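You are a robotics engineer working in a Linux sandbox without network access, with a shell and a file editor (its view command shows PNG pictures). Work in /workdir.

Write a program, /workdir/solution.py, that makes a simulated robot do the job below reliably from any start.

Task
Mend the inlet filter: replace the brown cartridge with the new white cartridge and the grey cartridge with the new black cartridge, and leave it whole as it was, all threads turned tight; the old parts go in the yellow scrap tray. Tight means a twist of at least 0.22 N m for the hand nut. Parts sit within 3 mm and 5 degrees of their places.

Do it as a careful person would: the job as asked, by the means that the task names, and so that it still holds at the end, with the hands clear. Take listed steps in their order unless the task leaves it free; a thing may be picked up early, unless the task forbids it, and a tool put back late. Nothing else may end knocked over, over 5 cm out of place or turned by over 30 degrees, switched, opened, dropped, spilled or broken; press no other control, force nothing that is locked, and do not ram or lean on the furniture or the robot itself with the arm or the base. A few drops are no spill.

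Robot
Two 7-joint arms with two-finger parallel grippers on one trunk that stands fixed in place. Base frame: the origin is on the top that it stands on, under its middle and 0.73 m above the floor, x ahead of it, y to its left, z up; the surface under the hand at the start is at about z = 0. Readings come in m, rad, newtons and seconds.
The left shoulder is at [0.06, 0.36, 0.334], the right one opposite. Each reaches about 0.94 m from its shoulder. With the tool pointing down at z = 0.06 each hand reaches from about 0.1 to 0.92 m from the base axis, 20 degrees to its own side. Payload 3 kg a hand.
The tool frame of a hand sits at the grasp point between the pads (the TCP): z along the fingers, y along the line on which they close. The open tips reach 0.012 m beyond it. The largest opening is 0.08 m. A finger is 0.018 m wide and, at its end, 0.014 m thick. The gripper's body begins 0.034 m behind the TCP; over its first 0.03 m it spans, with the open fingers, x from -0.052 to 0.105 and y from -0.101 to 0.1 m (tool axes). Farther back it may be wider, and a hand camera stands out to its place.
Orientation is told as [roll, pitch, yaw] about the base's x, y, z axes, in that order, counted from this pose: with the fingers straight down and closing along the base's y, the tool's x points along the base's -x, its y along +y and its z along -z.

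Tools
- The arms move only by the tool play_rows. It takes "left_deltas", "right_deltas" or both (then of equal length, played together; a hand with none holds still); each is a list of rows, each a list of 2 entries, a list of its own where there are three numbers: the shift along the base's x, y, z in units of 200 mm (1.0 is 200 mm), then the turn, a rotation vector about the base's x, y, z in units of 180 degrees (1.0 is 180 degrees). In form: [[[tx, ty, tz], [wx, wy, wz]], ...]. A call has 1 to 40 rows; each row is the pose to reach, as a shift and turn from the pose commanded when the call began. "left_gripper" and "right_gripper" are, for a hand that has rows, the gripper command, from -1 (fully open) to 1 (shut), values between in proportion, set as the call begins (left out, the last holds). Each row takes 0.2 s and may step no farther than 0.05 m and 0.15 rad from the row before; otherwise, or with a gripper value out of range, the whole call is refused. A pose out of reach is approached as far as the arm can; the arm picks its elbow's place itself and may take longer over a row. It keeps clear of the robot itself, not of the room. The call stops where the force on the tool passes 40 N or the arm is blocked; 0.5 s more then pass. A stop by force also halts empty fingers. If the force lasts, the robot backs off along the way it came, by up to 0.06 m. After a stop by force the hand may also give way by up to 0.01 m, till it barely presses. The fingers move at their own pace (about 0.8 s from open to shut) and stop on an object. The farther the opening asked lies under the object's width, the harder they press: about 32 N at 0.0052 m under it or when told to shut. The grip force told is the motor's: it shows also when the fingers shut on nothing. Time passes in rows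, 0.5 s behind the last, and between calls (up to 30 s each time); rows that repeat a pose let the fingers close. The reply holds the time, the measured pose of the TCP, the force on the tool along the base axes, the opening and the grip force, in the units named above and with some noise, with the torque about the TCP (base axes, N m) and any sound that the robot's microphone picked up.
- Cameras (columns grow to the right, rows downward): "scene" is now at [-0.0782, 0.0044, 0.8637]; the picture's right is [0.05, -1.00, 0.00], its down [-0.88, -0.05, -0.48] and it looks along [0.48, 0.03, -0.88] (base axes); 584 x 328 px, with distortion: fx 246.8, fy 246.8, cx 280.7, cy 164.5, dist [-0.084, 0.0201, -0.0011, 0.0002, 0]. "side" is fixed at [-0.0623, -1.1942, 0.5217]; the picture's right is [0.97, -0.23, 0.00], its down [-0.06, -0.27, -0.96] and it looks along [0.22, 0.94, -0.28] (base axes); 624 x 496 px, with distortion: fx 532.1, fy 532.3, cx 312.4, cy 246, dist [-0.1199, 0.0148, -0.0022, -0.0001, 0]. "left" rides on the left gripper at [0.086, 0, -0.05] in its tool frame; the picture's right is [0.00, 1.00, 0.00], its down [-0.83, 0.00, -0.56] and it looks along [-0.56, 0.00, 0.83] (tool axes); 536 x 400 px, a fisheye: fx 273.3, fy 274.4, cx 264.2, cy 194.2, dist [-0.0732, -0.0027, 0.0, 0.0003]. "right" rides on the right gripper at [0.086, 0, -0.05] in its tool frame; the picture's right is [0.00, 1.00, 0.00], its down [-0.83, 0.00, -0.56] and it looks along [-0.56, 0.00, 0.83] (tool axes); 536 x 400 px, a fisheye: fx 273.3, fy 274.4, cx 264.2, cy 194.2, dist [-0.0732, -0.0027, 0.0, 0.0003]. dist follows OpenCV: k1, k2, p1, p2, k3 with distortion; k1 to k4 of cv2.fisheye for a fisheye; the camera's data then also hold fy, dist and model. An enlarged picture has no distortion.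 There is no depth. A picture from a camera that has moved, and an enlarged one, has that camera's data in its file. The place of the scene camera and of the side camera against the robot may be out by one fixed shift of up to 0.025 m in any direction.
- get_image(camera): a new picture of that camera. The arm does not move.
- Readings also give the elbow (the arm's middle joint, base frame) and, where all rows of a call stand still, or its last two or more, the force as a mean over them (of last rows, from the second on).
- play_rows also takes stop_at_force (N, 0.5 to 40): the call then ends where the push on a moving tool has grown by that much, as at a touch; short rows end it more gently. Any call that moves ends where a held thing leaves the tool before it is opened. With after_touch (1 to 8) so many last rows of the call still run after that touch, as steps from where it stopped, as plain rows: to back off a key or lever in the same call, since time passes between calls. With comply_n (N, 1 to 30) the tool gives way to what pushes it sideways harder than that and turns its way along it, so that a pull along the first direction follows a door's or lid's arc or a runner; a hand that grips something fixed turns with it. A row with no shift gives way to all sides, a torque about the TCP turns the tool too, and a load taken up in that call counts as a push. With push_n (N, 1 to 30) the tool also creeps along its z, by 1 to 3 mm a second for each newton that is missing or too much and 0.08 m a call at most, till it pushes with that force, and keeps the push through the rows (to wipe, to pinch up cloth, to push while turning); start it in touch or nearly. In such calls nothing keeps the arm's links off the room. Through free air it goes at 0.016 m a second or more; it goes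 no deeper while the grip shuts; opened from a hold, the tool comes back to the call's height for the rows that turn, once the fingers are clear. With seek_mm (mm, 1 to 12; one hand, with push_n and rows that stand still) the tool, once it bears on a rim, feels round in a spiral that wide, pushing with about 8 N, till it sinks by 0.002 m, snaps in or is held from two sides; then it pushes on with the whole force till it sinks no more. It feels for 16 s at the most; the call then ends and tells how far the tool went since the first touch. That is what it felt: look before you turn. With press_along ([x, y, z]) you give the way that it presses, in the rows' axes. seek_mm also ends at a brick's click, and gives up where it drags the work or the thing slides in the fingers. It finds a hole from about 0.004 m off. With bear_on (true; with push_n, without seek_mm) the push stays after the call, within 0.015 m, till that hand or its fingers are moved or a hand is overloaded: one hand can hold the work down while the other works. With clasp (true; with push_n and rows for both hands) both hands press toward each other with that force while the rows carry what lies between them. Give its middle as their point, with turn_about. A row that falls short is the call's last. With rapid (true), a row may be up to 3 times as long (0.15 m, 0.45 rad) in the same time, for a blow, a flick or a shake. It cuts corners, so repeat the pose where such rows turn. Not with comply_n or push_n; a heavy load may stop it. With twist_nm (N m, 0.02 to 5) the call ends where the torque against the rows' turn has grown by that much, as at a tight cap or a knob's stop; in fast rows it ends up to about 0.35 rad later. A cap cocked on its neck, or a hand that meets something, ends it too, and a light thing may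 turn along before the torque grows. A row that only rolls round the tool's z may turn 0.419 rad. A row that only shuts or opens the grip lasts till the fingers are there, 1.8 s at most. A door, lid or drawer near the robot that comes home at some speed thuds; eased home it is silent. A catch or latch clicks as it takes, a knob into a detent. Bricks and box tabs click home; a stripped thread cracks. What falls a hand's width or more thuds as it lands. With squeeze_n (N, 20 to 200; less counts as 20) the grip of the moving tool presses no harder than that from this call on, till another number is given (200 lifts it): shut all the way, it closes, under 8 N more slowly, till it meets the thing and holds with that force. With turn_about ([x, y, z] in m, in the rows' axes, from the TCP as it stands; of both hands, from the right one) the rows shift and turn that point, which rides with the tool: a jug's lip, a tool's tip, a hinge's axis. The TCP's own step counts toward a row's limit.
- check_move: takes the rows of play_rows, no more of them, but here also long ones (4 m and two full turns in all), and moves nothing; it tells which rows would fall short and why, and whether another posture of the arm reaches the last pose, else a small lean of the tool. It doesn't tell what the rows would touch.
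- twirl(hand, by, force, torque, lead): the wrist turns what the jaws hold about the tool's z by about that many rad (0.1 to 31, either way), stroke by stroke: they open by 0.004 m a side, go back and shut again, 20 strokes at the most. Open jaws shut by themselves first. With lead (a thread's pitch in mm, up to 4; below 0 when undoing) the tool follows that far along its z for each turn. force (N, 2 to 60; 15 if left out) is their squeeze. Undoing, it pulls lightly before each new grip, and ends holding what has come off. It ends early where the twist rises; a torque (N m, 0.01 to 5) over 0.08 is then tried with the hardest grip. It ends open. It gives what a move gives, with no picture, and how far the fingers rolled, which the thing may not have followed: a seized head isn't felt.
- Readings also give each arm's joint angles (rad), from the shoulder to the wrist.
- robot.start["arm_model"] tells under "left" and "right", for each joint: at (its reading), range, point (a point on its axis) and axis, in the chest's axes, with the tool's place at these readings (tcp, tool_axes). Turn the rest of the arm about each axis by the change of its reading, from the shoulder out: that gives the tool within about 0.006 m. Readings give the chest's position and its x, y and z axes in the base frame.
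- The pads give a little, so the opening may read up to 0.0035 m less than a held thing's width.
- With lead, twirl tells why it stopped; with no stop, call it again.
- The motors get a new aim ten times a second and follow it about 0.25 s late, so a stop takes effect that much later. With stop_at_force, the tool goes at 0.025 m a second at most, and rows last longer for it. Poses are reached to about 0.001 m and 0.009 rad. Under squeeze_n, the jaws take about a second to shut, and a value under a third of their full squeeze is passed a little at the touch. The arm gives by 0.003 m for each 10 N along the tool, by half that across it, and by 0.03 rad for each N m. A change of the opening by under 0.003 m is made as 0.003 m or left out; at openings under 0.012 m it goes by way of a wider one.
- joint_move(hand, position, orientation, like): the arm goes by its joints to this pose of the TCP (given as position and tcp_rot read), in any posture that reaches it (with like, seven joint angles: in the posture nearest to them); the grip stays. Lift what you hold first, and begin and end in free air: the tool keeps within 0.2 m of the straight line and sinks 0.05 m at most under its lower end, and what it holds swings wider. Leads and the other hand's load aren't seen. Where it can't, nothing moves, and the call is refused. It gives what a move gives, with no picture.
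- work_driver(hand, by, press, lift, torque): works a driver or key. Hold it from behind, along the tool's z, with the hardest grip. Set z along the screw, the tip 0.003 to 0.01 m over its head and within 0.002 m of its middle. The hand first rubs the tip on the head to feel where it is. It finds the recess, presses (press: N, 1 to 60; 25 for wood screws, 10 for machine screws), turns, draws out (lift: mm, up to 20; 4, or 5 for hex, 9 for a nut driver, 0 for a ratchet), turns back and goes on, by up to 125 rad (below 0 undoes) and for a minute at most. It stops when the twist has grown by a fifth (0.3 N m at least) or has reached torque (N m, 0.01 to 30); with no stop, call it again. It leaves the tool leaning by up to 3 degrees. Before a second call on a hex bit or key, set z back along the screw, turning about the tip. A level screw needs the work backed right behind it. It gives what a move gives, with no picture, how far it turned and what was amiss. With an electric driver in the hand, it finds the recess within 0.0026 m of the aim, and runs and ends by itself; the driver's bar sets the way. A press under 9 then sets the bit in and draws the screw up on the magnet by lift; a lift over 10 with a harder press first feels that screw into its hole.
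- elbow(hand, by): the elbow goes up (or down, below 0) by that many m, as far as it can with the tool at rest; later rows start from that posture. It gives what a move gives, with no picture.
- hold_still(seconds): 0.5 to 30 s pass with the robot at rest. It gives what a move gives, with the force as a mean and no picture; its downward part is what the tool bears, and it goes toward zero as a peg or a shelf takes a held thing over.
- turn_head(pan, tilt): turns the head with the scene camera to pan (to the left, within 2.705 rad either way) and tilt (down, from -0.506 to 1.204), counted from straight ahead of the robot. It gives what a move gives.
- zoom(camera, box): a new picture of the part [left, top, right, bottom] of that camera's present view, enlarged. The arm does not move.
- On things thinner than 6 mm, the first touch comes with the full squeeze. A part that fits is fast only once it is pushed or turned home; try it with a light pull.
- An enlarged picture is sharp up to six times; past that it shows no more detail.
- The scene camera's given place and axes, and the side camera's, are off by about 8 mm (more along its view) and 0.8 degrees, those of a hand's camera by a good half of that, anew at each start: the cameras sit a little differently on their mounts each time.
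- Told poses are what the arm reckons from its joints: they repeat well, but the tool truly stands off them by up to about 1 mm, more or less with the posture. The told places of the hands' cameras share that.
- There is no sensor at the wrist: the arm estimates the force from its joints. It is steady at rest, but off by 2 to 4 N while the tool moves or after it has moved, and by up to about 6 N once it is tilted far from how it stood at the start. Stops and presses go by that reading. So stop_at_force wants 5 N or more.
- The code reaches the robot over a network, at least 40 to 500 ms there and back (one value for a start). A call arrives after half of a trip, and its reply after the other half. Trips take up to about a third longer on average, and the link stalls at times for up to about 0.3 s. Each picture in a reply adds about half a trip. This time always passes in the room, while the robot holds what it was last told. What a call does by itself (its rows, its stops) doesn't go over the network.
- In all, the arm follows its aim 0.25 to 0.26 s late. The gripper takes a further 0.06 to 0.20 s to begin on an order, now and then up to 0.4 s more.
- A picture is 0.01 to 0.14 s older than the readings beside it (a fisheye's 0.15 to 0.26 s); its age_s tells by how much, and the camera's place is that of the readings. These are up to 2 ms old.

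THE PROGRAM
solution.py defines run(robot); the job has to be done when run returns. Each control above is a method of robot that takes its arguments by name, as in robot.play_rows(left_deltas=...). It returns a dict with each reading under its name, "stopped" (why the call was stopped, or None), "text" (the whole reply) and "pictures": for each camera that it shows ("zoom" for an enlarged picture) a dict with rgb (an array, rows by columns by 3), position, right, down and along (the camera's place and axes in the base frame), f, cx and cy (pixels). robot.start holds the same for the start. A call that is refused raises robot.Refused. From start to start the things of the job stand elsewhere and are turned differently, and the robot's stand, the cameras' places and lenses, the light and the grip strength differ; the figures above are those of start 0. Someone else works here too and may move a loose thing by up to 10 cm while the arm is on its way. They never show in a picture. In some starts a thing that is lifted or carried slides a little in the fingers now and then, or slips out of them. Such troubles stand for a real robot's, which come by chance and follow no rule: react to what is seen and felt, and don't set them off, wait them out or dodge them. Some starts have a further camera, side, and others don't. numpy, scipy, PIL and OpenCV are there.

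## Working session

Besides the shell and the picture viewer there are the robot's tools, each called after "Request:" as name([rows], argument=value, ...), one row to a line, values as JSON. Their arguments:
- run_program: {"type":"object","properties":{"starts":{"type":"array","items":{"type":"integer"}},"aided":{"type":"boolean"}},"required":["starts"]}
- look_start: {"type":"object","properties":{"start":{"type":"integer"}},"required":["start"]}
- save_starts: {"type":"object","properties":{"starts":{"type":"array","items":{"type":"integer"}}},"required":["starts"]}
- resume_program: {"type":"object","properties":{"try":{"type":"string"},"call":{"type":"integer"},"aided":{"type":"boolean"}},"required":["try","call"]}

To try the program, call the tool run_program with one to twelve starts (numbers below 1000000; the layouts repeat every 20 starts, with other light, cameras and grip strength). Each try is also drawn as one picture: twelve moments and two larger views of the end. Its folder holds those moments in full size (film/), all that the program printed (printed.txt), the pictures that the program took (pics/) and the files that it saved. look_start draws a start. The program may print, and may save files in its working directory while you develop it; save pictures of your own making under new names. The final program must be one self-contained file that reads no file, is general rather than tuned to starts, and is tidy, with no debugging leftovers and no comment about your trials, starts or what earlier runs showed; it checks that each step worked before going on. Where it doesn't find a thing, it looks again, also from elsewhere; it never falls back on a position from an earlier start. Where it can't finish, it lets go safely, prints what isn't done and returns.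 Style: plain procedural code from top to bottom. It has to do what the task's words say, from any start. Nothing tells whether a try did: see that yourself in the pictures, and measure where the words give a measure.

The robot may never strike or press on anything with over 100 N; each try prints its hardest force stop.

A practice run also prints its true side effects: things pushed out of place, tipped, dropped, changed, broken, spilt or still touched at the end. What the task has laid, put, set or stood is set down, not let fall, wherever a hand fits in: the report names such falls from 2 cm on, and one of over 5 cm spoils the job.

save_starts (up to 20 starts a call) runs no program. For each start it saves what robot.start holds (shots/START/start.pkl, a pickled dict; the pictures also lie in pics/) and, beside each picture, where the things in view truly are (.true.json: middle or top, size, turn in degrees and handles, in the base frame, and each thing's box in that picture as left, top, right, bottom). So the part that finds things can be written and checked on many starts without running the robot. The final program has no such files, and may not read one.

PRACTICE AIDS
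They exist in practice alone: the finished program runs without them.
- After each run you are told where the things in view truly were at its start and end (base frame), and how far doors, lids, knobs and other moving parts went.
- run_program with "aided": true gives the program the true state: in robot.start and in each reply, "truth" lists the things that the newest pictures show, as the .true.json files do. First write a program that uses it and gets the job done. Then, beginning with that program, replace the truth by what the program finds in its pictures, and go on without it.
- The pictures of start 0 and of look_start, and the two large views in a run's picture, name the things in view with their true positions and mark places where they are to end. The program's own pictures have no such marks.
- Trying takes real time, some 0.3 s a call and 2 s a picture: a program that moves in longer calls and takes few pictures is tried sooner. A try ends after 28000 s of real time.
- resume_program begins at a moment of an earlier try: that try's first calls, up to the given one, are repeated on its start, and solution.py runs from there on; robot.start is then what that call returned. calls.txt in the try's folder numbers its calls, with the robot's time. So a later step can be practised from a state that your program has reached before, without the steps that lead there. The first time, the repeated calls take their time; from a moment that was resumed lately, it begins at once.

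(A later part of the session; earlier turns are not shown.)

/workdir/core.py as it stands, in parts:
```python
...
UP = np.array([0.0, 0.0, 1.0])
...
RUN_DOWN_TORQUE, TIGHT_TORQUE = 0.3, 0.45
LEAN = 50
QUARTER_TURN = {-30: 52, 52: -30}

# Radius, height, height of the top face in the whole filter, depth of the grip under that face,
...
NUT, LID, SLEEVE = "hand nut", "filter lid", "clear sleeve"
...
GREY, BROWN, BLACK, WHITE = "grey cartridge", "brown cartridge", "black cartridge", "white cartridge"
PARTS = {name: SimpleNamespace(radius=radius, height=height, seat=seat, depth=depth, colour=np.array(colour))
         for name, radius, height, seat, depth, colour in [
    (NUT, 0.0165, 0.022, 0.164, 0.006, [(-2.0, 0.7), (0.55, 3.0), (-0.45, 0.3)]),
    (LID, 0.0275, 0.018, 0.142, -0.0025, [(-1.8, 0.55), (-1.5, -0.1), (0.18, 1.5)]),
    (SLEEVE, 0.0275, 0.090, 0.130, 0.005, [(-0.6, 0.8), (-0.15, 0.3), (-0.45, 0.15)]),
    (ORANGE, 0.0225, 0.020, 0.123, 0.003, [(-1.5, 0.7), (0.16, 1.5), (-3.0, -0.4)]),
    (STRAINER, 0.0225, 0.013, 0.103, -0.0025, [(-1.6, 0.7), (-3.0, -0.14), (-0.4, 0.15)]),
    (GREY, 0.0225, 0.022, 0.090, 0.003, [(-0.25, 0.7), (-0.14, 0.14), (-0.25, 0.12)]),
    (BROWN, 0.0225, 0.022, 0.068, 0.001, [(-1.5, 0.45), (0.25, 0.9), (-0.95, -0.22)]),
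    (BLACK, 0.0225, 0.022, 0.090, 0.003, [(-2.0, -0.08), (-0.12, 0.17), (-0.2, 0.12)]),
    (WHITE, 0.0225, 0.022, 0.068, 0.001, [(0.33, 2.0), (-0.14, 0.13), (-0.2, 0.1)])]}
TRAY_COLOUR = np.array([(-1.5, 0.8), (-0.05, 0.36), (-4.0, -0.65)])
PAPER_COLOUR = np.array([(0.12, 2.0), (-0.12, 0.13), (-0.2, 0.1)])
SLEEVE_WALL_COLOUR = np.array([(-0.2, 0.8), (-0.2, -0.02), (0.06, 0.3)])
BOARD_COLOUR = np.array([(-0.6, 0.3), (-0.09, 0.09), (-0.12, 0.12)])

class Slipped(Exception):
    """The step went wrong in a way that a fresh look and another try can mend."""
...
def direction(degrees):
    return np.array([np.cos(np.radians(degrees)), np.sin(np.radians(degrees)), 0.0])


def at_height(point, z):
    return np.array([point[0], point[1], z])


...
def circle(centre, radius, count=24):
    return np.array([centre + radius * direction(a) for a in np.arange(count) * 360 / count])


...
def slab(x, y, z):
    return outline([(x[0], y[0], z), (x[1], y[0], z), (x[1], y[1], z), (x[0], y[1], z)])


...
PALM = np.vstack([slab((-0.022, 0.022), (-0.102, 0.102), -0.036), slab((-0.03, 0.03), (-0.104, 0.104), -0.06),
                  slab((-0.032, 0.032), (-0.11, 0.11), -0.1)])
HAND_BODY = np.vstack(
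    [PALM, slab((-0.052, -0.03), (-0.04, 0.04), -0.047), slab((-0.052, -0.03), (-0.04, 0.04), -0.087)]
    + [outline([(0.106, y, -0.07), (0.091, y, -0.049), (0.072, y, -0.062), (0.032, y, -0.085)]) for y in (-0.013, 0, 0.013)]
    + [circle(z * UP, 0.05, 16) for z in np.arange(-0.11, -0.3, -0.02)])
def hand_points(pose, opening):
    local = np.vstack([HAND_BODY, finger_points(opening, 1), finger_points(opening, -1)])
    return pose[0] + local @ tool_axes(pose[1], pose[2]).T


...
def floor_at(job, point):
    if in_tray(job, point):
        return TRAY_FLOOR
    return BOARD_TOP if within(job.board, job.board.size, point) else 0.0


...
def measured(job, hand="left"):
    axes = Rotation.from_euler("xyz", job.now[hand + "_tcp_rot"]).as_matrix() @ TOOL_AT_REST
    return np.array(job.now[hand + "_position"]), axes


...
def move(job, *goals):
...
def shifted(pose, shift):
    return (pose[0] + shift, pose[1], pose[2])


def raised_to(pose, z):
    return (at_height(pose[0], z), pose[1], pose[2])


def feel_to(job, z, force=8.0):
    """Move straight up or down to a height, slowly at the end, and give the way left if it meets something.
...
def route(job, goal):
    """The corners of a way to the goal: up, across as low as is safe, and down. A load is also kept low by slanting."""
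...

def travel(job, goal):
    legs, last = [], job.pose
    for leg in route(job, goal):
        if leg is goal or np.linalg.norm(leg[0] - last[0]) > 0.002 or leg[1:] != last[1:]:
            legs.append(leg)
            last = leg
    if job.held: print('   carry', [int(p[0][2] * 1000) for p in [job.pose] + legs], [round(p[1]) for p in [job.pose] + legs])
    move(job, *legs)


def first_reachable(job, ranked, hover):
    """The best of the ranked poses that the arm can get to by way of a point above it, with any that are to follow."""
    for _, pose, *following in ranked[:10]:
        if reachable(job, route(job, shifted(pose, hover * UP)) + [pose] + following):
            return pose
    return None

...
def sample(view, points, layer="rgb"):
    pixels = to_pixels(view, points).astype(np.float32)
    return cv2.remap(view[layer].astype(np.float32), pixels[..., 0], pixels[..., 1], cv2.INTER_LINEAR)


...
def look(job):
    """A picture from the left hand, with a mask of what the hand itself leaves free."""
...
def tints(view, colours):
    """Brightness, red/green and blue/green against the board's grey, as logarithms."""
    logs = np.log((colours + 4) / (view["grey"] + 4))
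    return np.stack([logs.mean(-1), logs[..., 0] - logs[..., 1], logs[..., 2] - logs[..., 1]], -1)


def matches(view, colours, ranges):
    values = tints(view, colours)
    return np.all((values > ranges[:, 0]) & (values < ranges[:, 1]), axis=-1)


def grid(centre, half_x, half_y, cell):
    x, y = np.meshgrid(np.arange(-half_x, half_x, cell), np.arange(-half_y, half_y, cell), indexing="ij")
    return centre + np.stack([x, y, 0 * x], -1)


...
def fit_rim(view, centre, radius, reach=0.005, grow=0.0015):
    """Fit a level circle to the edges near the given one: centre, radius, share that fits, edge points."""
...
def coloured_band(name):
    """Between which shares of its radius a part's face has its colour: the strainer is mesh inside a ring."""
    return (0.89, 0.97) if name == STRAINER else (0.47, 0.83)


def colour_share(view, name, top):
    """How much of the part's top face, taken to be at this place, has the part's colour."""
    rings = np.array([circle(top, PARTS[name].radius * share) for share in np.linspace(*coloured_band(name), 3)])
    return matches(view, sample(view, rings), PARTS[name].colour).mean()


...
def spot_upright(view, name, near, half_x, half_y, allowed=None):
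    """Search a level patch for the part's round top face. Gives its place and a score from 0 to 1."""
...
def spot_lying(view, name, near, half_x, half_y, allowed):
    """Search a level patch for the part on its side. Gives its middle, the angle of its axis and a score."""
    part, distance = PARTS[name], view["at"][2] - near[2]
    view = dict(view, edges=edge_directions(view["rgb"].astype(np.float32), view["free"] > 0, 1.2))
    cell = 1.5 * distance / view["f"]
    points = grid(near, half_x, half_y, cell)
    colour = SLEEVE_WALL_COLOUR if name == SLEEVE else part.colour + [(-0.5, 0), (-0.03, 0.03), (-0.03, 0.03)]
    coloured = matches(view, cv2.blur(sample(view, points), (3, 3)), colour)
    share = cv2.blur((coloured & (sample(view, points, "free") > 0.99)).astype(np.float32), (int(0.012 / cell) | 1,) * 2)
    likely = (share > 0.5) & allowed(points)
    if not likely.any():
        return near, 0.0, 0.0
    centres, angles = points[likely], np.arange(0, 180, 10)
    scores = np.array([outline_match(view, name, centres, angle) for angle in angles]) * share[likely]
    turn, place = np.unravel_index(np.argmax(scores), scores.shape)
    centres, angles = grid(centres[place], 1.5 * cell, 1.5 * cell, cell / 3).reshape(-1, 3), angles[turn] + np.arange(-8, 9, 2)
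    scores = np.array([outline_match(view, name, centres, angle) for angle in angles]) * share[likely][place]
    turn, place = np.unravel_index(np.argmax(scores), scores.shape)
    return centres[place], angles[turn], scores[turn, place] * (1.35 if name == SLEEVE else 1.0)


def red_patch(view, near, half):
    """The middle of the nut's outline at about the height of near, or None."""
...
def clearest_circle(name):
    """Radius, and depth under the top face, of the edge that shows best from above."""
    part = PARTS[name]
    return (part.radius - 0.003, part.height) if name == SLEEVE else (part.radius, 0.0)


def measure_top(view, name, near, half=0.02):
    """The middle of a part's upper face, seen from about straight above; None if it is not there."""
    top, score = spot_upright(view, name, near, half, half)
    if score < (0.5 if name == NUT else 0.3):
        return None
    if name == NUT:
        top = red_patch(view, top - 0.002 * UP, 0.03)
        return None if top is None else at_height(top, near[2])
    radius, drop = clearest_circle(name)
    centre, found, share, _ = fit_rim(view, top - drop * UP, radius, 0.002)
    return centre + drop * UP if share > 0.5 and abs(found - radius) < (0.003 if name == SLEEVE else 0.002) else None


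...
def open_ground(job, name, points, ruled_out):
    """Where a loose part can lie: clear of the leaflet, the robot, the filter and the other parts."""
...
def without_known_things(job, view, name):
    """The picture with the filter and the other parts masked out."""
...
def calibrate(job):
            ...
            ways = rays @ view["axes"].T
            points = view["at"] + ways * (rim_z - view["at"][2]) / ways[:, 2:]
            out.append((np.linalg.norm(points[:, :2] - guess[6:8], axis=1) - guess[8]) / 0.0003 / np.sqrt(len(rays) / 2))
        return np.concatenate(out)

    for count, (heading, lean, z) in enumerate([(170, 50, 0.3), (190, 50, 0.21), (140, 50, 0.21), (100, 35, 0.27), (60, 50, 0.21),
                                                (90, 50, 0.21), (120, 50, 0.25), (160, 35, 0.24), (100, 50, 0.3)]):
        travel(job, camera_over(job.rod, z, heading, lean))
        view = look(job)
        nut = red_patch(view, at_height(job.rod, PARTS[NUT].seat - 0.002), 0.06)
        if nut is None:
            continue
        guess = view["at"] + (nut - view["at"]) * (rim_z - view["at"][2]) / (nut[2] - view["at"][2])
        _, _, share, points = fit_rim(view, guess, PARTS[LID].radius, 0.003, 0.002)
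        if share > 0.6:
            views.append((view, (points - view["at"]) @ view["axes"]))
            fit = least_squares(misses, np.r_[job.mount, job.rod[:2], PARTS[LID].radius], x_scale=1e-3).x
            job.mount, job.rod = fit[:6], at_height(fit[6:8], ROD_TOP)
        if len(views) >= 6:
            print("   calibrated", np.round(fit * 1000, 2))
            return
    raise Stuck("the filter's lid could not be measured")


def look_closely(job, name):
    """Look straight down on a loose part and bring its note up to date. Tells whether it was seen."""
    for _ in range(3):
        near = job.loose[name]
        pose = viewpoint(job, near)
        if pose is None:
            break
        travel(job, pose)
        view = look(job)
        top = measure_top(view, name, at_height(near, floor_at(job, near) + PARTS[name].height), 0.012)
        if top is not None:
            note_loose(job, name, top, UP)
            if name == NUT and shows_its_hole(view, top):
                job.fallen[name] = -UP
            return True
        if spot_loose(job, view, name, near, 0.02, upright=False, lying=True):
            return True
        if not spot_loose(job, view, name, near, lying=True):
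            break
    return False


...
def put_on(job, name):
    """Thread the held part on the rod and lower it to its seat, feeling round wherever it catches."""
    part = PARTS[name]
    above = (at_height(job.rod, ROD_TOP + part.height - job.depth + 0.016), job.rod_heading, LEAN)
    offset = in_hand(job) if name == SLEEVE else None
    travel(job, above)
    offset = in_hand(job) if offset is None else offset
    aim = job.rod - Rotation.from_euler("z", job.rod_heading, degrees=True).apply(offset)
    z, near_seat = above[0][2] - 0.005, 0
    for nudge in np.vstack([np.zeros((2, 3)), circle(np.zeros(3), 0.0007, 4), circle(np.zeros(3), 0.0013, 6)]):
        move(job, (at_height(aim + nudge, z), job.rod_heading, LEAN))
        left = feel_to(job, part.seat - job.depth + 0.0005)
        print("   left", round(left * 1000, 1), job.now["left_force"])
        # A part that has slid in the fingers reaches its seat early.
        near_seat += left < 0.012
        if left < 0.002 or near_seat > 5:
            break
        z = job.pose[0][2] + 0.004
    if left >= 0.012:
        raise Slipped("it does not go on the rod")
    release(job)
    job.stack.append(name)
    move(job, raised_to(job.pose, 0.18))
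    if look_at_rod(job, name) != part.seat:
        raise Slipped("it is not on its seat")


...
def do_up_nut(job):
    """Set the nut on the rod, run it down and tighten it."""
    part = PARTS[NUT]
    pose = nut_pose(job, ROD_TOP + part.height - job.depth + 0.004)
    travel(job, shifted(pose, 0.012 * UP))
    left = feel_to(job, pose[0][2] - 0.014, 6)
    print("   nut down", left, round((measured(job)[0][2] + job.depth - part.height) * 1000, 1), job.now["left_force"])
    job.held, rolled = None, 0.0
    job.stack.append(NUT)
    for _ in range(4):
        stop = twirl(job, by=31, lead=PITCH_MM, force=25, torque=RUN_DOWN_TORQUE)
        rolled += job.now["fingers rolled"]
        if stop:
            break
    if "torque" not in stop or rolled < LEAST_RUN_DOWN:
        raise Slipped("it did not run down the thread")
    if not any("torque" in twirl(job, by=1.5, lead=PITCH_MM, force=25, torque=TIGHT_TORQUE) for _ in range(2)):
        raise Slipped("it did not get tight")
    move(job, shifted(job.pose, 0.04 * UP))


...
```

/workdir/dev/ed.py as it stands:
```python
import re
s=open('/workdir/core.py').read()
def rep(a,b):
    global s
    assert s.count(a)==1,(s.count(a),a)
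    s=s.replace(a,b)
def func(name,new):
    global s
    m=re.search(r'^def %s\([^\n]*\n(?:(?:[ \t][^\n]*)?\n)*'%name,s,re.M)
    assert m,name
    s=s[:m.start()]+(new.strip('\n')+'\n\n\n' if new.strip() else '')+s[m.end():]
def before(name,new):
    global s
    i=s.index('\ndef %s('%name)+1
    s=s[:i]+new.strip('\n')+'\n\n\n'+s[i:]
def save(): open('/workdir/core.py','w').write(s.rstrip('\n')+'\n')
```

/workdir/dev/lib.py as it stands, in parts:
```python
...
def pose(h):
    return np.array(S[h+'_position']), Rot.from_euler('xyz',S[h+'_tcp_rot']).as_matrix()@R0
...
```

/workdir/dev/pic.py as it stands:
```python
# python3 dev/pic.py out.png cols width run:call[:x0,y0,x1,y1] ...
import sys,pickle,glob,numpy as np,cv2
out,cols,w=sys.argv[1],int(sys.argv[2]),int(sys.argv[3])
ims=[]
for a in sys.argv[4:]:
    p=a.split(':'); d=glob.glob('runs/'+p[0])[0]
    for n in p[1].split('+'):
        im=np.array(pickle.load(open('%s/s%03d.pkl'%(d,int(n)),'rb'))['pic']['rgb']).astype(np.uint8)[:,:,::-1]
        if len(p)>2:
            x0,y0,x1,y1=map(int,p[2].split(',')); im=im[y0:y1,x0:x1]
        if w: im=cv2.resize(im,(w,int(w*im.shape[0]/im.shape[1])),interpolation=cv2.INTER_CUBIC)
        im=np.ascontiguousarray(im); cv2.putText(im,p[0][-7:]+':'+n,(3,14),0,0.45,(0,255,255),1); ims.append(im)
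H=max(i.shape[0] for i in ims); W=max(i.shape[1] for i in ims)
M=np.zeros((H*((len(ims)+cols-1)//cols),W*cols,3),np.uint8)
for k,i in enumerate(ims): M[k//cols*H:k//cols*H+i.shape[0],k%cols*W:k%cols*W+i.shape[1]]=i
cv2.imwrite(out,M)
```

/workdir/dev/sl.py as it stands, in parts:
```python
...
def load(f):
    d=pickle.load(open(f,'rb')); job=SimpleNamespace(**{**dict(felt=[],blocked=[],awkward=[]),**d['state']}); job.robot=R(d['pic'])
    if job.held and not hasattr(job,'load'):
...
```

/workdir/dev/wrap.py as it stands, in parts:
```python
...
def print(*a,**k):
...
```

```bash
cd /workdir && grep -h "nut down" runs/03[12]*/log.txt | cut -c1-80; echo; grep "sleeve" runs/032_start28/log.txt | cut -c1-160 | head -24; echo; F='tray namespace\|   spot .* 0.012 '; grep -v "$F" runs/032_start23/log.txt | cut -c1-200 | awk '/STEP white/,/STEP black/' | head -50; grep "hand nut" runs/032_start33/log.txt | cut -c1-100
```

```text
   nut down 0.0047000000000000375 150.7 [1.8, -1.7, -1.1]
   nut down 0.0049000000000000155 150.9 [-1.2, -1.3, 0.9]
   nut down 0.004900000000000043 150.9 [1.6, 0.2, 3.2]
   nut down 0.005300000000000027 151.3 [-0.5, -0.5, 2.1]
   nut down 0.00930000000000003 155.3 [-0.8, -1.8, -1.2]
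   nut down 0.0049000000000000155 150.9 [-2.4, -0.5, 1.8]
   nut down 0.005000000000000032 151.0 [0.4, -1.2, 3.2]
   nut down 0.00520000000000001 151.2 [-1.0, -1.0, 0.2]
   nut down 0.00470000000000001 150.7 [1.8, 2.6, 0.7]
   nut down 0.008600000000000024 154.6 [-0.1, 1.1, 2.2]
   nut down 0.007800000000000029 153.8 [0.1, -0.6, 0.8]
   nut down 0.009000000000000036 155.0 [0.3, 1.6, -1.6]

STEP clear sleeve board 344.1
   rod clear sleeve 0.13 [321.9  24.2 155. ] 5.02 0.67 top [-0.5  0.1] 27.5 0.71 0.06
   grip clear sleeve 367.9 [0.3219, 0.0245, 0.125] 0.0536 34.3
   park clear sleeve [0.229 0.153 0.097] (100, np.float64(50.0))
   spot clear sleeve 0.012 [0.229 0.154 0.102] 0.42
   spot clear sleeve 0.012 [0.229 0.154 0.102] 0.43
   spot clear sleeve 0.012 [0.229 0.154 0.102] 0.43
   spot clear sleeve 0.012 [0.229 0.154 0.102] 0.42
   spot clear sleeve 0.012 [0.229 0.154 0.102] 0.41
   spot clear sleeve 0.012 [0.239 0.16  0.102] 0.09
   spot clear sleeve 0.12 [0.279 0.209 0.102] 0.47
   spot clear sleeve 0.012 [0.279 0.208 0.102] 0.41
   spot clear sleeve 0.012 [0.279 0.209 0.102] 0.41
   spot clear sleeve 0.012 [0.279 0.209 0.102] 0.42
STEP clear sleeve rod 807.7
   spot clear sleeve 0.012 [0.279 0.209 0.102] 0.41
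   pick clear sleeve [0.279  0.2079 0.097 ] (150, 50)
   grip clear sleeve 831.6 [0.2795, 0.2103, 0.0969] 0.0544 34.2
   in hand clear sleeve [-1.31 -0.45] 1.5 0.62 0.0544 34.1
The clear sleeve: it left the fingers. Trying again.
   rod clear sleeve 0.13 [321.2  24.4 155. ] 4.89 0.6 top [4.2 2.3] 25.94 0.34 0.24
   rod clear sleeve 0.136 [321.2  24.4 155. ] 4.89 0.6 top [ 1.8 -2.1] 28.68 0.32 0.22
   rod clear sleeve 0.13 [321.2  24.3 155. ] 4.95 0.62 top [-0.6  1.4] 26.55 0.35 0.25
   rod clear sleeve 0.136 [321.2  24.3 155. ] 4.95 0.62 top [-1.6 -2.5] 28.96 0.35 0.28

STEP white cartridge rod 560.4
      #134 picture by survey
      #138 picture by look_closely
   pick white cartridge [0.3482 0.2255 0.033 ] (120, 50)
      #142 picture by pick_up
      #146 picture by look_closely
   pick white cartridge [0.3481 0.2253 0.033 ] (120, 50)
      #150 picture by pick_up
      #154 picture by look_closely
   pick white cartridge [0.3482 0.2256 0.033 ] (120, 50)
      #158 picture by pick_up
      #162 picture by look_closely
   pick white cartridge [0.3482 0.2256 0.033 ] (120, 50)
      #166 picture by pick_up
      #170 picture by look_closely
   pick white cartridge [0.3481 0.2254 0.033 ] (120, 50)
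      #174 picture by pick_up
      #178 picture by look_closely
   pick white cartridge [0.348  0.2253 0.033 ] (120, 50)
      #182 picture by pick_up
      #186 picture by look_closely
   pick white cartridge [0.3481 0.2256 0.033 ] (120, 50)
      #190 picture by pick_up
      #194 picture by look_closely
   pick white cartridge [0.3481 0.2255 0.033 ] (120, 50)
      #198 picture by pick_up
The white cartridge: it could not be taken. Trying again.
   unwound [0.3797, 0.1001, 0.4498] [0.0, 0.003, 0.003] [0.712, -0.466, -0.024, 2.239, -0.009, 1.37, 0.695]
      #204 picture by look_at_rod
   rod white cartridge 0.068 [273.7 -25.3 155. ] 5.01 0.66 top [-2.3 -1.9] 24.25 0.38 0.01
   rod white cartridge 0.16299999999999998 [273.7 -25.3 155. ] 5.01 0.66 top [0.7 0. ] 23.7 0.38 0.12
      #206 picture by look_at_rod
   rod white cartridge 0.068 [273.8 -25.6 155. ] 4.98 0.92 top [-0.  -3.4] 23.73 0.47 0.0
   rod white cartridge 0.16299999999999998 [273.8 -25.6 155. ] 4.98 0.92 top [ 1.8 -2.1] 21.71 0.39 0.17
      #208 picture by look_at_rod
   rod white cartridge 0.068 [273.4 -25.4 155. ] 4.99 0.81 top [-3.4 -0.8] 23.96 0.44 0.0
   rod white cartridge 0.16299999999999998 [273.4 -25.4 155. ] 4.99 0.81 top [ 2.3 -2.5] 22.44 0.42 0.18
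      #211 picture by survey
      #215 picture by look_closely
   pick white cartridge [0.3482 0.2257 0.033 ] (120, 50)
      #219 picture by pick_up
      #223 picture by look_closely
   pick white cartridge [0.3481 0.2253 0.033 ] (120, 50)
      #227 picture by pick_up
      #231 picture by look_closely
   pick white cartridge [0.3481 0.2254 0.033 ] (120, 50)
      #235 picture by pick_up
      #239 picture by look_closely
   pick white cartridge [0.3479 0.2254 0.033 ] (120, 50)
      #243 picture by pick_up
STEP hand nut board 43.6
   park hand nut [0.375 0.135 0.028] (210, 0)
   spot hand nut 0.012 [0.374 0.135 0.034] 0.86
   spot hand nut 0.012 [0.375 0.136 0.034] 0.88
   spot hand nut 0.012 [0.375 0.136 0.034] 0.87
   spot hand nut 0.012 [0.375 0.136 0.034] 0.87
   spot hand nut 0.012 [0.374 0.135 0.034] 0.9
   spot hand nut 0.012 [0.375 0.136 0.034] 0.88
   spot hand nut 0.012 [0.374 0.135 0.034] 0.88
   spot hand nut 0.012 [0.374 0.135 0.034] 0.87
   spot hand nut 0.012 [0.374 0.134 0.034] 0.88
   spot hand nut 0.012 [0.374 0.134 0.034] 0.88
   spot hand nut 0.012 [0.374 0.135 0.034] 0.88
   spot hand nut 0.012 [0.374 0.134 0.034] 0.88
STEP hand nut rod 845.5
   spot hand nut 0.012 [0.375 0.135 0.034] 0.87
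   pick hand nut [0.3751 0.1353 0.028 ] (110, 0)
   grip hand nut 883.9 [0.3757, 0.1357, 0.0281] 0.0333 37.4
```

```bash
cd /workdir && python3 dev/pic.py v/a.png 2 0 032_start28:162+166+181+324
```

```text
(no output)
```

View /workdir/v/a.png

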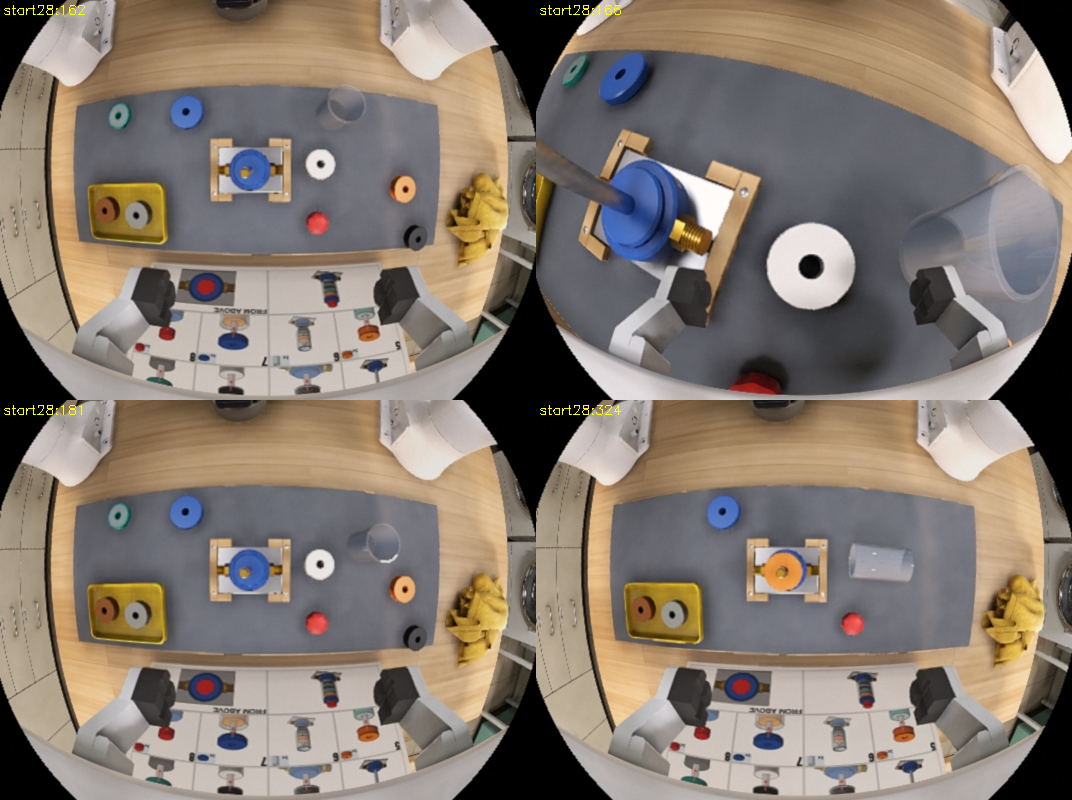

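```bash
cd /workdir && cat > dev/t9.py <<'E'
exec(open('dev/sl.py').read().split('def sleeve_shots')[0])
def st(view,c,ax):
    c=np.array(c); ac=np.cross(ax,view['at']-c); ac/=np.linalg.norm(ac)
    al=np.linspace(-0.02,0.02,15)[:,None,None]*ax
    ins=c+al+np.linspace(-0.018,0.018,9)[None,:,None]*ac
    o1=c+al+np.linspace(0.034,0.04,3)[None,:,None]*ac; o2=c+al-np.linspace(0.034,0.04,3)[None,:,None]*ac
    return [np.round(np.median(tints(view,sample(view,p)).reshape(-1,3),0),2) for p in (ins,o1,o2)]
for n in (324,327,333,339):
    d,job,view,T=load('runs/032_start28/s%03d.pkl'%n); print(n,*st(view,(0.308,0.168,0.04),direction(87)))
for r in sorted(glob.glob('runs/032*')):
    for f in sorted(glob.glob(r+'/s*.pkl'))[20:]:
        d=pickle.load(open(f,'rb'))
        if d['by'][1]=='survey' and SLEEVE in d['state']['loose']:
            d,job,view,T=load(f); top=job.loose[SLEEVE]
            b=grid(job.board.centre,0.12,0.33,0.004); t=tints(view,cv2.blur(sample(view,b),(3,3))); m=matches(view,cv2.blur(sample(view,b),(3,3)),BOARD_COLOUR)
            p=t[...,0]+1.5*(t[...,2]-t[...,1])
            print(r[5:],top.round(2),*st(view,top-0.045*UP,UP),'board pale 50/90/97',np.percentile(p[m],[50,90,97]).round(2)); break
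d,job,view,T=load('runs/032_start23/s142.pkl'); top=job.loose[WHITE]
print(top,spot_upright(view,WHITE,top,0.006,0.006),colour_share(view,WHITE,top),fit_rim(view,top,0.0225,0.002)[:3],np.median(tints(view,sample(view,circle(top,0.014)[None]))[0],0))
E
python3 dev/t9.py; python3 dev/pic.py v/a.png 2 0 032_start23:138+142
```

```text
324 [ 0.36  0.01 -0.01] [ 0.04 -0.01  0.01] [-0.06 -0.01  0.01]
327 [ 0.36  0.01 -0.01] [ 0.04 -0.    0.01] [-0.06 -0.01  0.01]
333 [ 0.1  -0.04  0.04] [-0.07  0.01 -0.  ] [-0.1   0.01  0.  ]
339 [ 0.48  0.02 -0.03] [-0.    0.   -0.01] [-0.01 -0.   -0.01]
032_start23 [0.25 0.26 0.1 ] [ 0.04 -0.03  0.04] [ 0.23  0.04 -0.03] [0.09 0.01 0.01] board pale 50/90/97 [0.04 0.12 0.15]
032_start24 [0.34 0.31 0.1 ] [-0.26 -0.07  0.09] [-0.2   0.    0.01] [-0.09 -0.    0.02] board pale 50/90/97 [0.03 0.11 0.12]
032_start25 [ 0.22 -0.2   0.1 ] [-0.23 -0.06  0.09] [-0.47  0.01  0.01] [-0.19  0.01  0.02] board pale 50/90/97 [0.05 0.12 0.17]
032_start26 [0.23 0.18 0.1 ] [-0.19 -0.03  0.05] [-0.05 -0.02  0.03] [-0.04  0.08 -0.1 ] board pale 50/90/97 [0.03 0.14 0.16]
032_start27 [0.18 0.21 0.1 ] [-0.17 -0.06  0.08] [-0.02 -0.01  0.02] [ 0.22  0.17 -0.28] board pale 50/90/97 [0.05 0.12 0.14]
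032_start28 [0.23 0.15 0.1 ] [-0.12  0.    0.01] [ 0.01 -0.01  0.02] [-0.06  0.    0.  ] board pale 50/90/97 [0.05 0.13 0.15]
032_start29 [0.18 0.21 0.1 ] [-0.05 -0.04  0.07] [ 0.01 -0.    0.03] [ 0.05  0.08 -0.09] board pale 50/90/97 [0.05 0.12 0.14]
032_start30 [0.23 0.28 0.1 ] [-0.14 -0.06  0.11] [-0.01 -0.    0.03] [ 0.   -0.01  0.04] board pale 50/90/97 [0.05 0.14 0.16]
032_start31 [0.27 0.23 0.1 ] [-0.16 -0.06  0.08] [ 0.03 -0.01  0.02] [ 0.01 -0.01  0.03] board pale 50/90/97 [0.05 0.13 0.17]
032_start32 [0.23 0.26 0.1 ] [-0.15 -0.06  0.08] [-0.01 -0.01  0.02] [ 0.21  0.16 -0.22] board pale 50/90/97 [0.02 0.1  0.12]
032_start33 [0.23 0.18 0.1 ] [-0.17 -0.03  0.05] [-0.05 -0.01  0.03] [ 0.03  0.11 -0.12] board pale 50/90/97 [0.02 0.11 0.13]
032_start34 [0.23 0.18 0.1 ] [-0.11 -0.03  0.05] [ 0.02 -0.01  0.02] [ 0.07  0.14 -0.16] board pale 50/90/97 [0.03 0.11 0.13]
[0.34822669 0.22554181 0.034     ] (array([0.31222669, 0.18954181, 0.034     ]), np.float32(0.0)) 0.0 (array([0.34822717, 0.2254609 , 0.034     ]), np.float64(0.02265343582081589), np.float64(0.975)) [ 0.7558449   0.07492793 -0.24124104]
```

View /workdir/v/a.png

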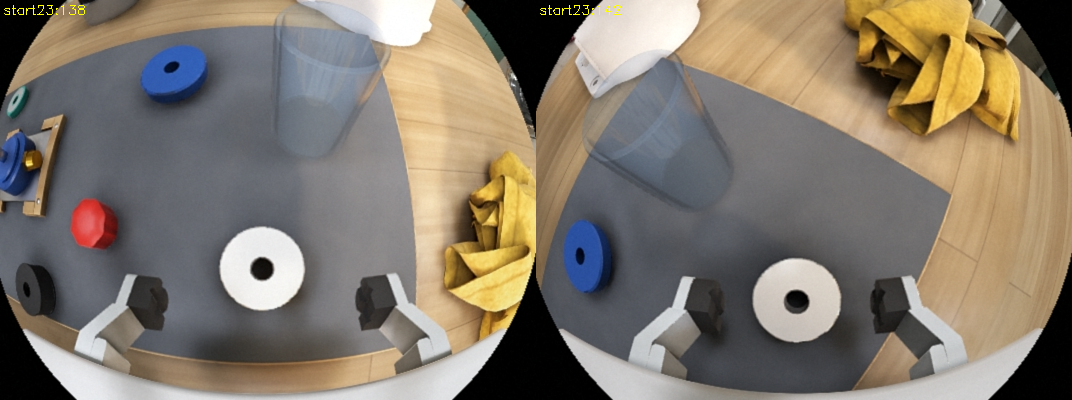

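```bash
cd /workdir && cat > dev/t10.py <<'E'
exec(open('dev/sl.py').read().split('def sleeve_shots')[0])
from collections import defaultdict
D=defaultdict(list)
for r in sorted(glob.glob('runs/032*')+glob.glob('runs/031*')):
    for f in sorted(glob.glob(r+'/s*.pkl'))[8:]:
        d=pickle.load(open(f,'rb')); by=d['by'][1]
        if by not in('pick_up','look_closely','look_at_rod','survey'): continue
        d,job,view,T=load(f)
        items=[(n,t) for n,t in job.loose.items() if n not in job.fallen and (by=='survey' or np.linalg.norm((t-(job.pose[0] if by=='pick_up' else view['at']))[:2])<0.012)]
        if by=='look_at_rod' and job.stack: items=[(job.stack[-1],at_height(job.rod,PARTS[job.stack[-1]].seat))]
        for n,t in items:
            if n==SLEEVE: continue
            pts=circle(t,PARTS[n].radius*np.mean(coloured_band(n)))[None]
            if sample(view,pts,'free').mean()<0.9: continue
            if n!=NUT and by!='survey' and fit_rim(view,t,PARTS[n].radius,0.002)[2]<0.6: continue
            D[n].append((*np.median(tints(view,sample(view,pts))[0],0),f,by))
for n,L in D.items():
    a=np.array([x[:3] for x in L]); print(n,len(L),'range',PARTS[n].colour.tolist()); 
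    for by in('survey','pick_up','look_closely','look_at_rod'):
        b=a[[x[4]==by for x in L]]
        if len(b): print('   ',by,len(b),[np.percentile(b[:,k],[0,3,97,100] if by=='survey' else [0,100]).round(2).tolist() for k in range(3)])
E
python3 dev/t10.py
```

```text
white cartridge 197 range [[0.33, 2.0], [-0.14, 0.13], [-0.2, 0.1]]
    survey 109 [[0.56, 0.57, 0.74, 0.76], [0.0, 0.01, 0.09, 0.09], [-0.1, -0.09, 0.0, 0.01]]
    pick_up 37 [[0.46, 0.87], [0.03, 0.09], [-0.24, -0.03]]
    look_closely 38 [[0.65, 0.97], [0.02, 0.09], [-0.18, -0.02]]
    look_at_rod 13 [[0.55, 0.74], [0.04, 0.06], [-0.09, -0.05]]
black cartridge 180 range [[-2.0, -0.08], [-0.12, 0.17], [-0.2, 0.12]]
    survey 124 [[-0.54, -0.53, -0.23, -0.22], [0.02, 0.02, 0.05, 0.05], [-0.03, -0.03, 0.01, 0.02]]
    pick_up 20 [[-1.43, -0.08], [0.0, 0.07], [-0.13, -0.0]]
    look_closely 20 [[-0.89, -0.23], [0.02, 0.06], [-0.07, -0.01]]
    look_at_rod 16 [[-1.11, -0.71], [0.03, 0.06], [-0.06, -0.01]]
hand nut 224 range [[-2.0, 0.7], [0.55, 3.0], [-0.45, 0.3]]
    survey 187 [[-0.21, -0.19, 0.03, 0.03], [0.88, 0.94, 1.11, 1.13], [-0.13, -0.12, -0.08, -0.06]]
    pick_up 16 [[-0.5, 0.14], [-0.01, 1.31], [-0.17, 0.01]]
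    look_closely 18 [[-0.42, -0.08], [-0.01, 1.43], [-0.16, 0.04]]
    look_at_rod 3 [[-0.38, -0.21], [-0.46, -0.44], [0.53, 0.56]]
filter lid 216 range [[-1.8, 0.55], [-1.5, -0.1], [0.18, 1.5]]
    survey 162 [[-0.1, 0.02, 0.31, 0.31], [-0.52, -0.43, -0.17, -0.16], [0.23, 0.25, 0.48, 0.52]]
    pick_up 12 [[-0.66, -0.17], [-0.65, -0.45], [0.47, 0.62]]
    look_closely 11 [[-0.4, 0.06], [-0.53, -0.35], [0.45, 0.58]]
    look_at_rod 31 [[-0.65, -0.08], [-0.53, -0.41], [0.53, 0.6]]
orange cartridge 155 range [[-1.5, 0.7], [0.16, 1.5], [-3.0, -0.4]]
    survey 98 [[-0.22, -0.21, 0.43, 0.43], [0.19, 0.23, 0.59, 0.6], [-1.14, -1.13, -0.47, -0.46]]
    pick_up 14 [[-0.29, 0.17], [0.53, 0.79], [-1.28, -0.85]]
    look_closely 14 [[-0.22, 0.34], [0.32, 0.7], [-1.13, -0.76]]
    look_at_rod 29 [[-0.38, 0.12], [0.53, 0.68], [-1.22, -0.97]]
strainer disc 127 range [[-1.6, 0.7], [-3.0, -0.14], [-0.4, 0.15]]
    survey 70 [[-0.22, -0.2, 0.3, 0.32], [-0.49, -0.48, -0.24, -0.22], [-0.08, -0.08, -0.02, -0.02]]
    pick_up 14 [[-0.35, 0.09], [-1.05, -0.57], [-0.23, -0.09]]
    look_closely 14 [[-0.44, 0.19], [-0.89, -0.37], [-0.18, -0.08]]
    look_at_rod 29 [[-0.37, 0.05], [-1.01, -0.79], [-0.14, -0.07]]
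grey cartridge 167 range [[-0.25, 0.7], [-0.14, 0.14], [-0.25, 0.12]]
    survey 154 [[0.15, 0.17, 0.39, 0.44], [0.01, 0.02, 0.05, 0.05], [-0.12, -0.12, -0.07, -0.06]]
    look_at_rod 13 [[-0.08, 0.28], [0.01, 0.04], [-0.13, -0.08]]
brown cartridge 154 range [[-1.5, 0.45], [0.25, 0.9], [-0.95, -0.22]]
    survey 141 [[-0.41, -0.37, -0.07, -0.06], [0.4, 0.41, 0.51, 0.52], [-0.71, -0.67, -0.42, -0.4]]
    look_at_rod 13 [[-0.47, -0.18], [0.49, 0.53], [-0.64, -0.54]]
```

```bash
cd /workdir && cp core.py core_v032.py && python3 - <<'E'
exec(open('dev/ed.py').read())
rep("[(0.33, 2.0), (-0.14, 0.13), (-0.2, 0.1)]","[(0.3, 2.0), (-0.14, 0.17), (-0.36, 0.1)]")
rep("[(-1.8, 0.55), (-1.5, -0.1), (0.18, 1.5)]","[(-1.8, 0.55), (-1.5, -0.08), (0.16, 1.5)]")
rep("[(-1.5, 0.7), (0.16, 1.5), (-3.0, -0.4)]","[(-1.5, 0.7), (0.12, 1.5), (-3.0, -0.37)]")
rep("[(-0.25, 0.7), (-0.14, 0.14), (-0.25, 0.12)]","[(-0.35, 0.7), (-0.14, 0.14), (-0.3, 0.12)]")
rep("[(-2.0, -0.08), (-0.12, 0.17), (-0.2, 0.12)]","[(-2.5, -0.08), (-0.12, 0.17), (-0.26, 0.12)]")
rep("SLEEVE_WALL_COLOUR = np.array([(-0.2, 0.8), (-0.2, -0.02), (0.06, 0.3)])\n","")
rep("""    colour = SLEEVE_WALL_COLOUR if name == SLEEVE else part.colour + [(-0.5, 0), (-0.03, 0.03), (-0.03, 0.03)]
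    coloured = matches(view, cv2.blur(sample(view, points), (3, 3)), colour)
""","""    colours = cv2.blur(sample(view, points), (3, 3))
    if name == SLEEVE:
        # Its clear wall makes what lies under it paler or bluer, and has faint edges.
        coloured, gain = tints(view, colours) @ [1.0, -1.5, 1.5] > 0.18, 1.3
    else:
        coloured, gain = matches(view, colours, part.colour + [(-0.5, 0), (-0.03, 0.03), (-0.03, 0.03)]), 1.0
""")
rep("scores[turn, place] * (1.35 if name == SLEEVE else 1.0)","gain * scores[turn, place]")
rep("""    [PALM, slab((-0.052, -0.03), (-0.04, 0.04), -0.047), slab((-0.052, -0.03), (-0.04, 0.04), -0.087)]
""","""    [PALM] + [slab((-0.052, -0.03), (-0.04, 0.04), z) for z in (-0.047, -0.06, -0.073, -0.087)]
""")
rep("""LEAN = 50
""","""LEAN = 50
LOOSE_PARTS_REACH = 0.115
""")
func('travel','''
def travel(job, goal):
    """Go to a pose. The way down among the loose parts is felt, as one may have been moved since the last look."""
    among = max(0.0, LOOSE_PARTS_REACH - hand_points(goal, job.opening)[:, 2].min())
    above = raised_to(goal, min(goal[0][2] + among, route(job, goal)[1][0][2]))
    legs, last = [], job.pose
    for leg in route(job, above):
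        if leg is above or np.linalg.norm(leg[0] - last[0]) > 0.002 or leg[1:] != last[1:]:
            legs.append(leg)
            last = leg
    if job.held: print('   carry', [int(p[0][2] * 1000) for p in [job.pose] + legs], [round(p[1]) for p in [job.pose] + legs])
    move(job, *legs)
    if above[0][2] > goal[0][2] + 0.001 and feel_to(job, goal[0][2], 10) > 0.004:
        job.blocked.append(goal)
        raise Slipped("the hand met something on its way down")
''')
rep("""        view = look(job)
        if pose[2] == LEAN and name != NUT:
            again = measure_top(view, name, top, 0.006)
            if again is None:
                continue
            job.loose[name] = again
            pose = shifted(pose, again - top)
            move(job, shifted(pose, 0.03 * UP))
        elif colour_share(view, name, top) < 0.6:
            continue
""","""        view = look(job)
        again = rim_near(view, name, top) if pose[2] == LEAN and name != NUT else None
        if again is not None:
            job.loose[name] = again
            pose = shifted(pose, again - top)
            move(job, shifted(pose, 0.03 * UP))
        elif not shows_at(view, name, top):
            continue
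""")
func('measure_top','''
def rim_near(view, name, top):
    """The middle of a part's upper face from its outline close to a place; None if that does not fit."""
    radius, drop = clearest_circle(name)
    centre, found, share, _ = fit_rim(view, top - drop * UP, radius, 0.002)
    return centre + drop * UP if share > 0.5 and abs(found - radius) < (0.003 if name == SLEEVE else 0.002) else None


def shows_at(view, name, top):
    if name == SLEEVE:
        return spot_upright(view, name, top, 0.004, 0.004)[1] > 0.2
    return colour_share(view, name, top) > 0.6 or rim_near(view, name, top) is not None


def measure_top(view, name, near):
    """The middle of a part's upper face, seen from about straight above; None if it is not there."""
    top, score = spot_upright(view, name, near, 0.012, 0.012)
    if score < (0.5 if name == NUT else 0.3):
        return None
    if name != NUT:
        return rim_near(view, name, top)
    top = red_patch(view, top - 0.002 * UP, 0.03)
    return None if top is None else at_height(top, near[2])
''')
rep("floor_at(job, near) + PARTS[name].height), 0.012)","floor_at(job, near) + PARTS[name].height))")
rep("""    for nudge in np.vstack([np.zeros((2, 3)), circle(np.zeros(3), 0.0007, 4), circle(np.zeros(3), 0.0013, 6)]):
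""","""    for nudge in nudges():
""")
before('put_on','''
def nudges():
    """Where to try, round the aim, with a part that catches on the rod."""
    return np.vstack([np.zeros((2, 3)), circle(np.zeros(3), 0.0007, 4), circle(np.zeros(3), 0.0013, 6), circle(np.zeros(3), 0.002, 8)])
''')
rep("""    left = feel_to(job, pose[0][2] - 0.014, 6)
    print("   nut down", left, round((measured(job)[0][2] + job.depth - part.height) * 1000, 1), job.now["left_force"])
""","""    for nudge in nudges():
        move(job, shifted(pose, nudge))
        left = feel_to(job, pose[0][2] - 0.014, 7)
        print("   nut down", np.round(nudge * 1000, 1), round((measured(job)[0][2] + job.depth - part.height) * 1000, 1), job.now["left_force"])
        # It slips some 5 mm over the rod's end before the thread takes it.
        if left < 0.0063:
            break
    else:
        raise Slipped("it does not go on the rod")
""")
save()
E
cat > dev/t8.py <<'E'
exec(open('dev/sl.py').read().split('def sleeve_shots')[0])
for r,n0 in(('028_start2',79),('032_start28',320),('029_start2',75),('030_start2',75),('027_start2',141)):
  for f in sorted(glob.glob('runs/%s/s*.pkl'%r)):
    n=int(f.split('/s')[-1][:-4])
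    if n<n0 or n>n0+(30 if r[:3] not in('030',) else 8): continue
    d,job,view,truth=load(f)
    v=without_known_things(job,view,SLEEVE)
    c,a,s=spot_lying(v,SLEEVE,at_height(job.board.centre,0.0395),0.3,0.48,lambda p:open_ground(job,SLEEVE,p,[]))
    print(r,n,d['by'][1],c.round(3),a,round(float(s),2))
print('no lying sleeve:')
for r in sorted(glob.glob('runs/032*')):
    out=[]
    for f in sorted(glob.glob(r+'/s*.pkl'))[8:14]:
        d,job,view,truth=load(f)
        if d['by'][1]!='survey' : continue
        v=without_known_things(job,view,SLEEVE)
        c,a,s=spot_lying(v,SLEEVE,at_height(job.board.centre,0.0395),0.3,0.48,lambda p:open_ground(job,SLEEVE,p,[])); out.append((c[:2].round(2).tolist(),round(float(s),2)))
    print(r,out[:2])
E
python3 dev/t8.py
```

```text
028_start2 79 survey [0.287 0.065 0.04 ] 148 0.5
028_start2 82 look_closely [0.289 0.067 0.04 ] 150 0.6
028_start2 85 look_closely [0.286 0.062 0.04 ] 150 0.56
028_start2 88 look_closely [0.288 0.065 0.04 ] 142 0.61
028_start2 91 survey [0.288 0.064 0.04 ] 146 0.59
028_start2 94 look_closely [0.288 0.064 0.04 ] 142 0.58
028_start2 97 look_closely [0.285 0.062 0.04 ] 160 0.55
028_start2 100 look_closely [0.287 0.063 0.04 ] 144 0.64
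028_start2 103 survey [0.283 0.058 0.04 ] 146 0.54
028_start2 108 look_closely [ 0.001 -0.278  0.04 ] 22 0.47
032_start28 320 survey [0.307 0.168 0.04 ] 86 0.73
032_start28 324 survey [0.307 0.168 0.04 ] 86 0.71
032_start28 327 survey [0.307 0.168 0.04 ] 86 0.74
032_start28 330 survey [0.307 0.169 0.04 ] 88 0.9
032_start28 333 look_closely [0.305 0.167 0.04 ] 90 0.36
032_start28 336 survey [0.307 0.168 0.04 ] 86 0.87
032_start28 339 look_closely [0.308 0.169 0.04 ] 88 0.9
032_start28 342 survey [0.307 0.167 0.04 ] 86 0.79
032_start28 345 survey [0.307 0.167 0.04 ] 86 0.78
032_start28 348 survey [0.308 0.168 0.04 ] 86 0.79
029_start2 75 survey [0.216 0.093 0.04 ] -6 0.56
029_start2 79 survey [0.216 0.093 0.04 ] -6 0.54
029_start2 82 look_closely [0.214 0.093 0.04 ] 174 0.71
030_start2 75 survey [0.38  0.167 0.04 ] 102 0.68
030_start2 79 survey [0.38  0.166 0.04 ] 102 0.65
030_start2 82 look_closely [0.384 0.169 0.04 ] 100 0.79
027_start2 141 survey [ 0.005 -0.273  0.04 ] 28 0.5
027_start2 145 survey [ 0.005 -0.273  0.04 ] 28 0.49
027_start2 148 look_closely [0.523 0.256 0.04 ] 70 0.31
027_start2 151 survey [ 0.003 -0.275  0.04 ] 30 0.48
027_start2 155 look_closely [ 0.284 -0.108  0.04 ] 150 0.19
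027_start2 159 survey [ 0.057 -0.245  0.04 ] 112 0.32
027_start2 162 look_closely [0.101 0.243 0.04 ] 140 0.24
027_start2 165 survey [ 0.045 -0.246  0.04 ] 124 0.31
027_start2 168 survey [ 0.28  -0.132  0.04 ] 82 0.43
027_start2 171 look_closely [ 0.268 -0.187  0.04 ] 90 0.36
no lying sleeve:
runs/032_start23 [([0.01, -0.27], 0.48), ([0.02, -0.27], 0.47)]
runs/032_start24 [([0.03, 0.47], 0.24), ([0.04, 0.46], 0.3)]
runs/032_start25 [([0.02, -0.27], 0.46), ([0.02, -0.27], 0.47)]
runs/032_start26 [([0.09, 0.27], 0.2), ([0.03, 0.27], 0.2)]
runs/032_start27 [([0.01, -0.27], 0.47), ([0.01, -0.27], 0.56)]
runs/032_start28 [([0.03, -0.26], 0.39), ([0.03, -0.26], 0.42)]
runs/032_start29 [([0.01, -0.27], 0.5), ([0.01, -0.27], 0.58)]
runs/032_start30 [([0.01, -0.27], 0.49), ([0.01, -0.27], 0.47)]
runs/032_start31 [([0.03, -0.26], 0.31), ([0.03, -0.26], 0.35)]
runs/032_start32 [([0.03, -0.27], 0.33), ([0.03, -0.26], 0.36)]
runs/032_start33 [([0.03, -0.26], 0.43), ([0.03, -0.26], 0.35)]
runs/032_start34 [([0.08, -0.26], 0.35), ([0.03, -0.26], 0.39)]
```

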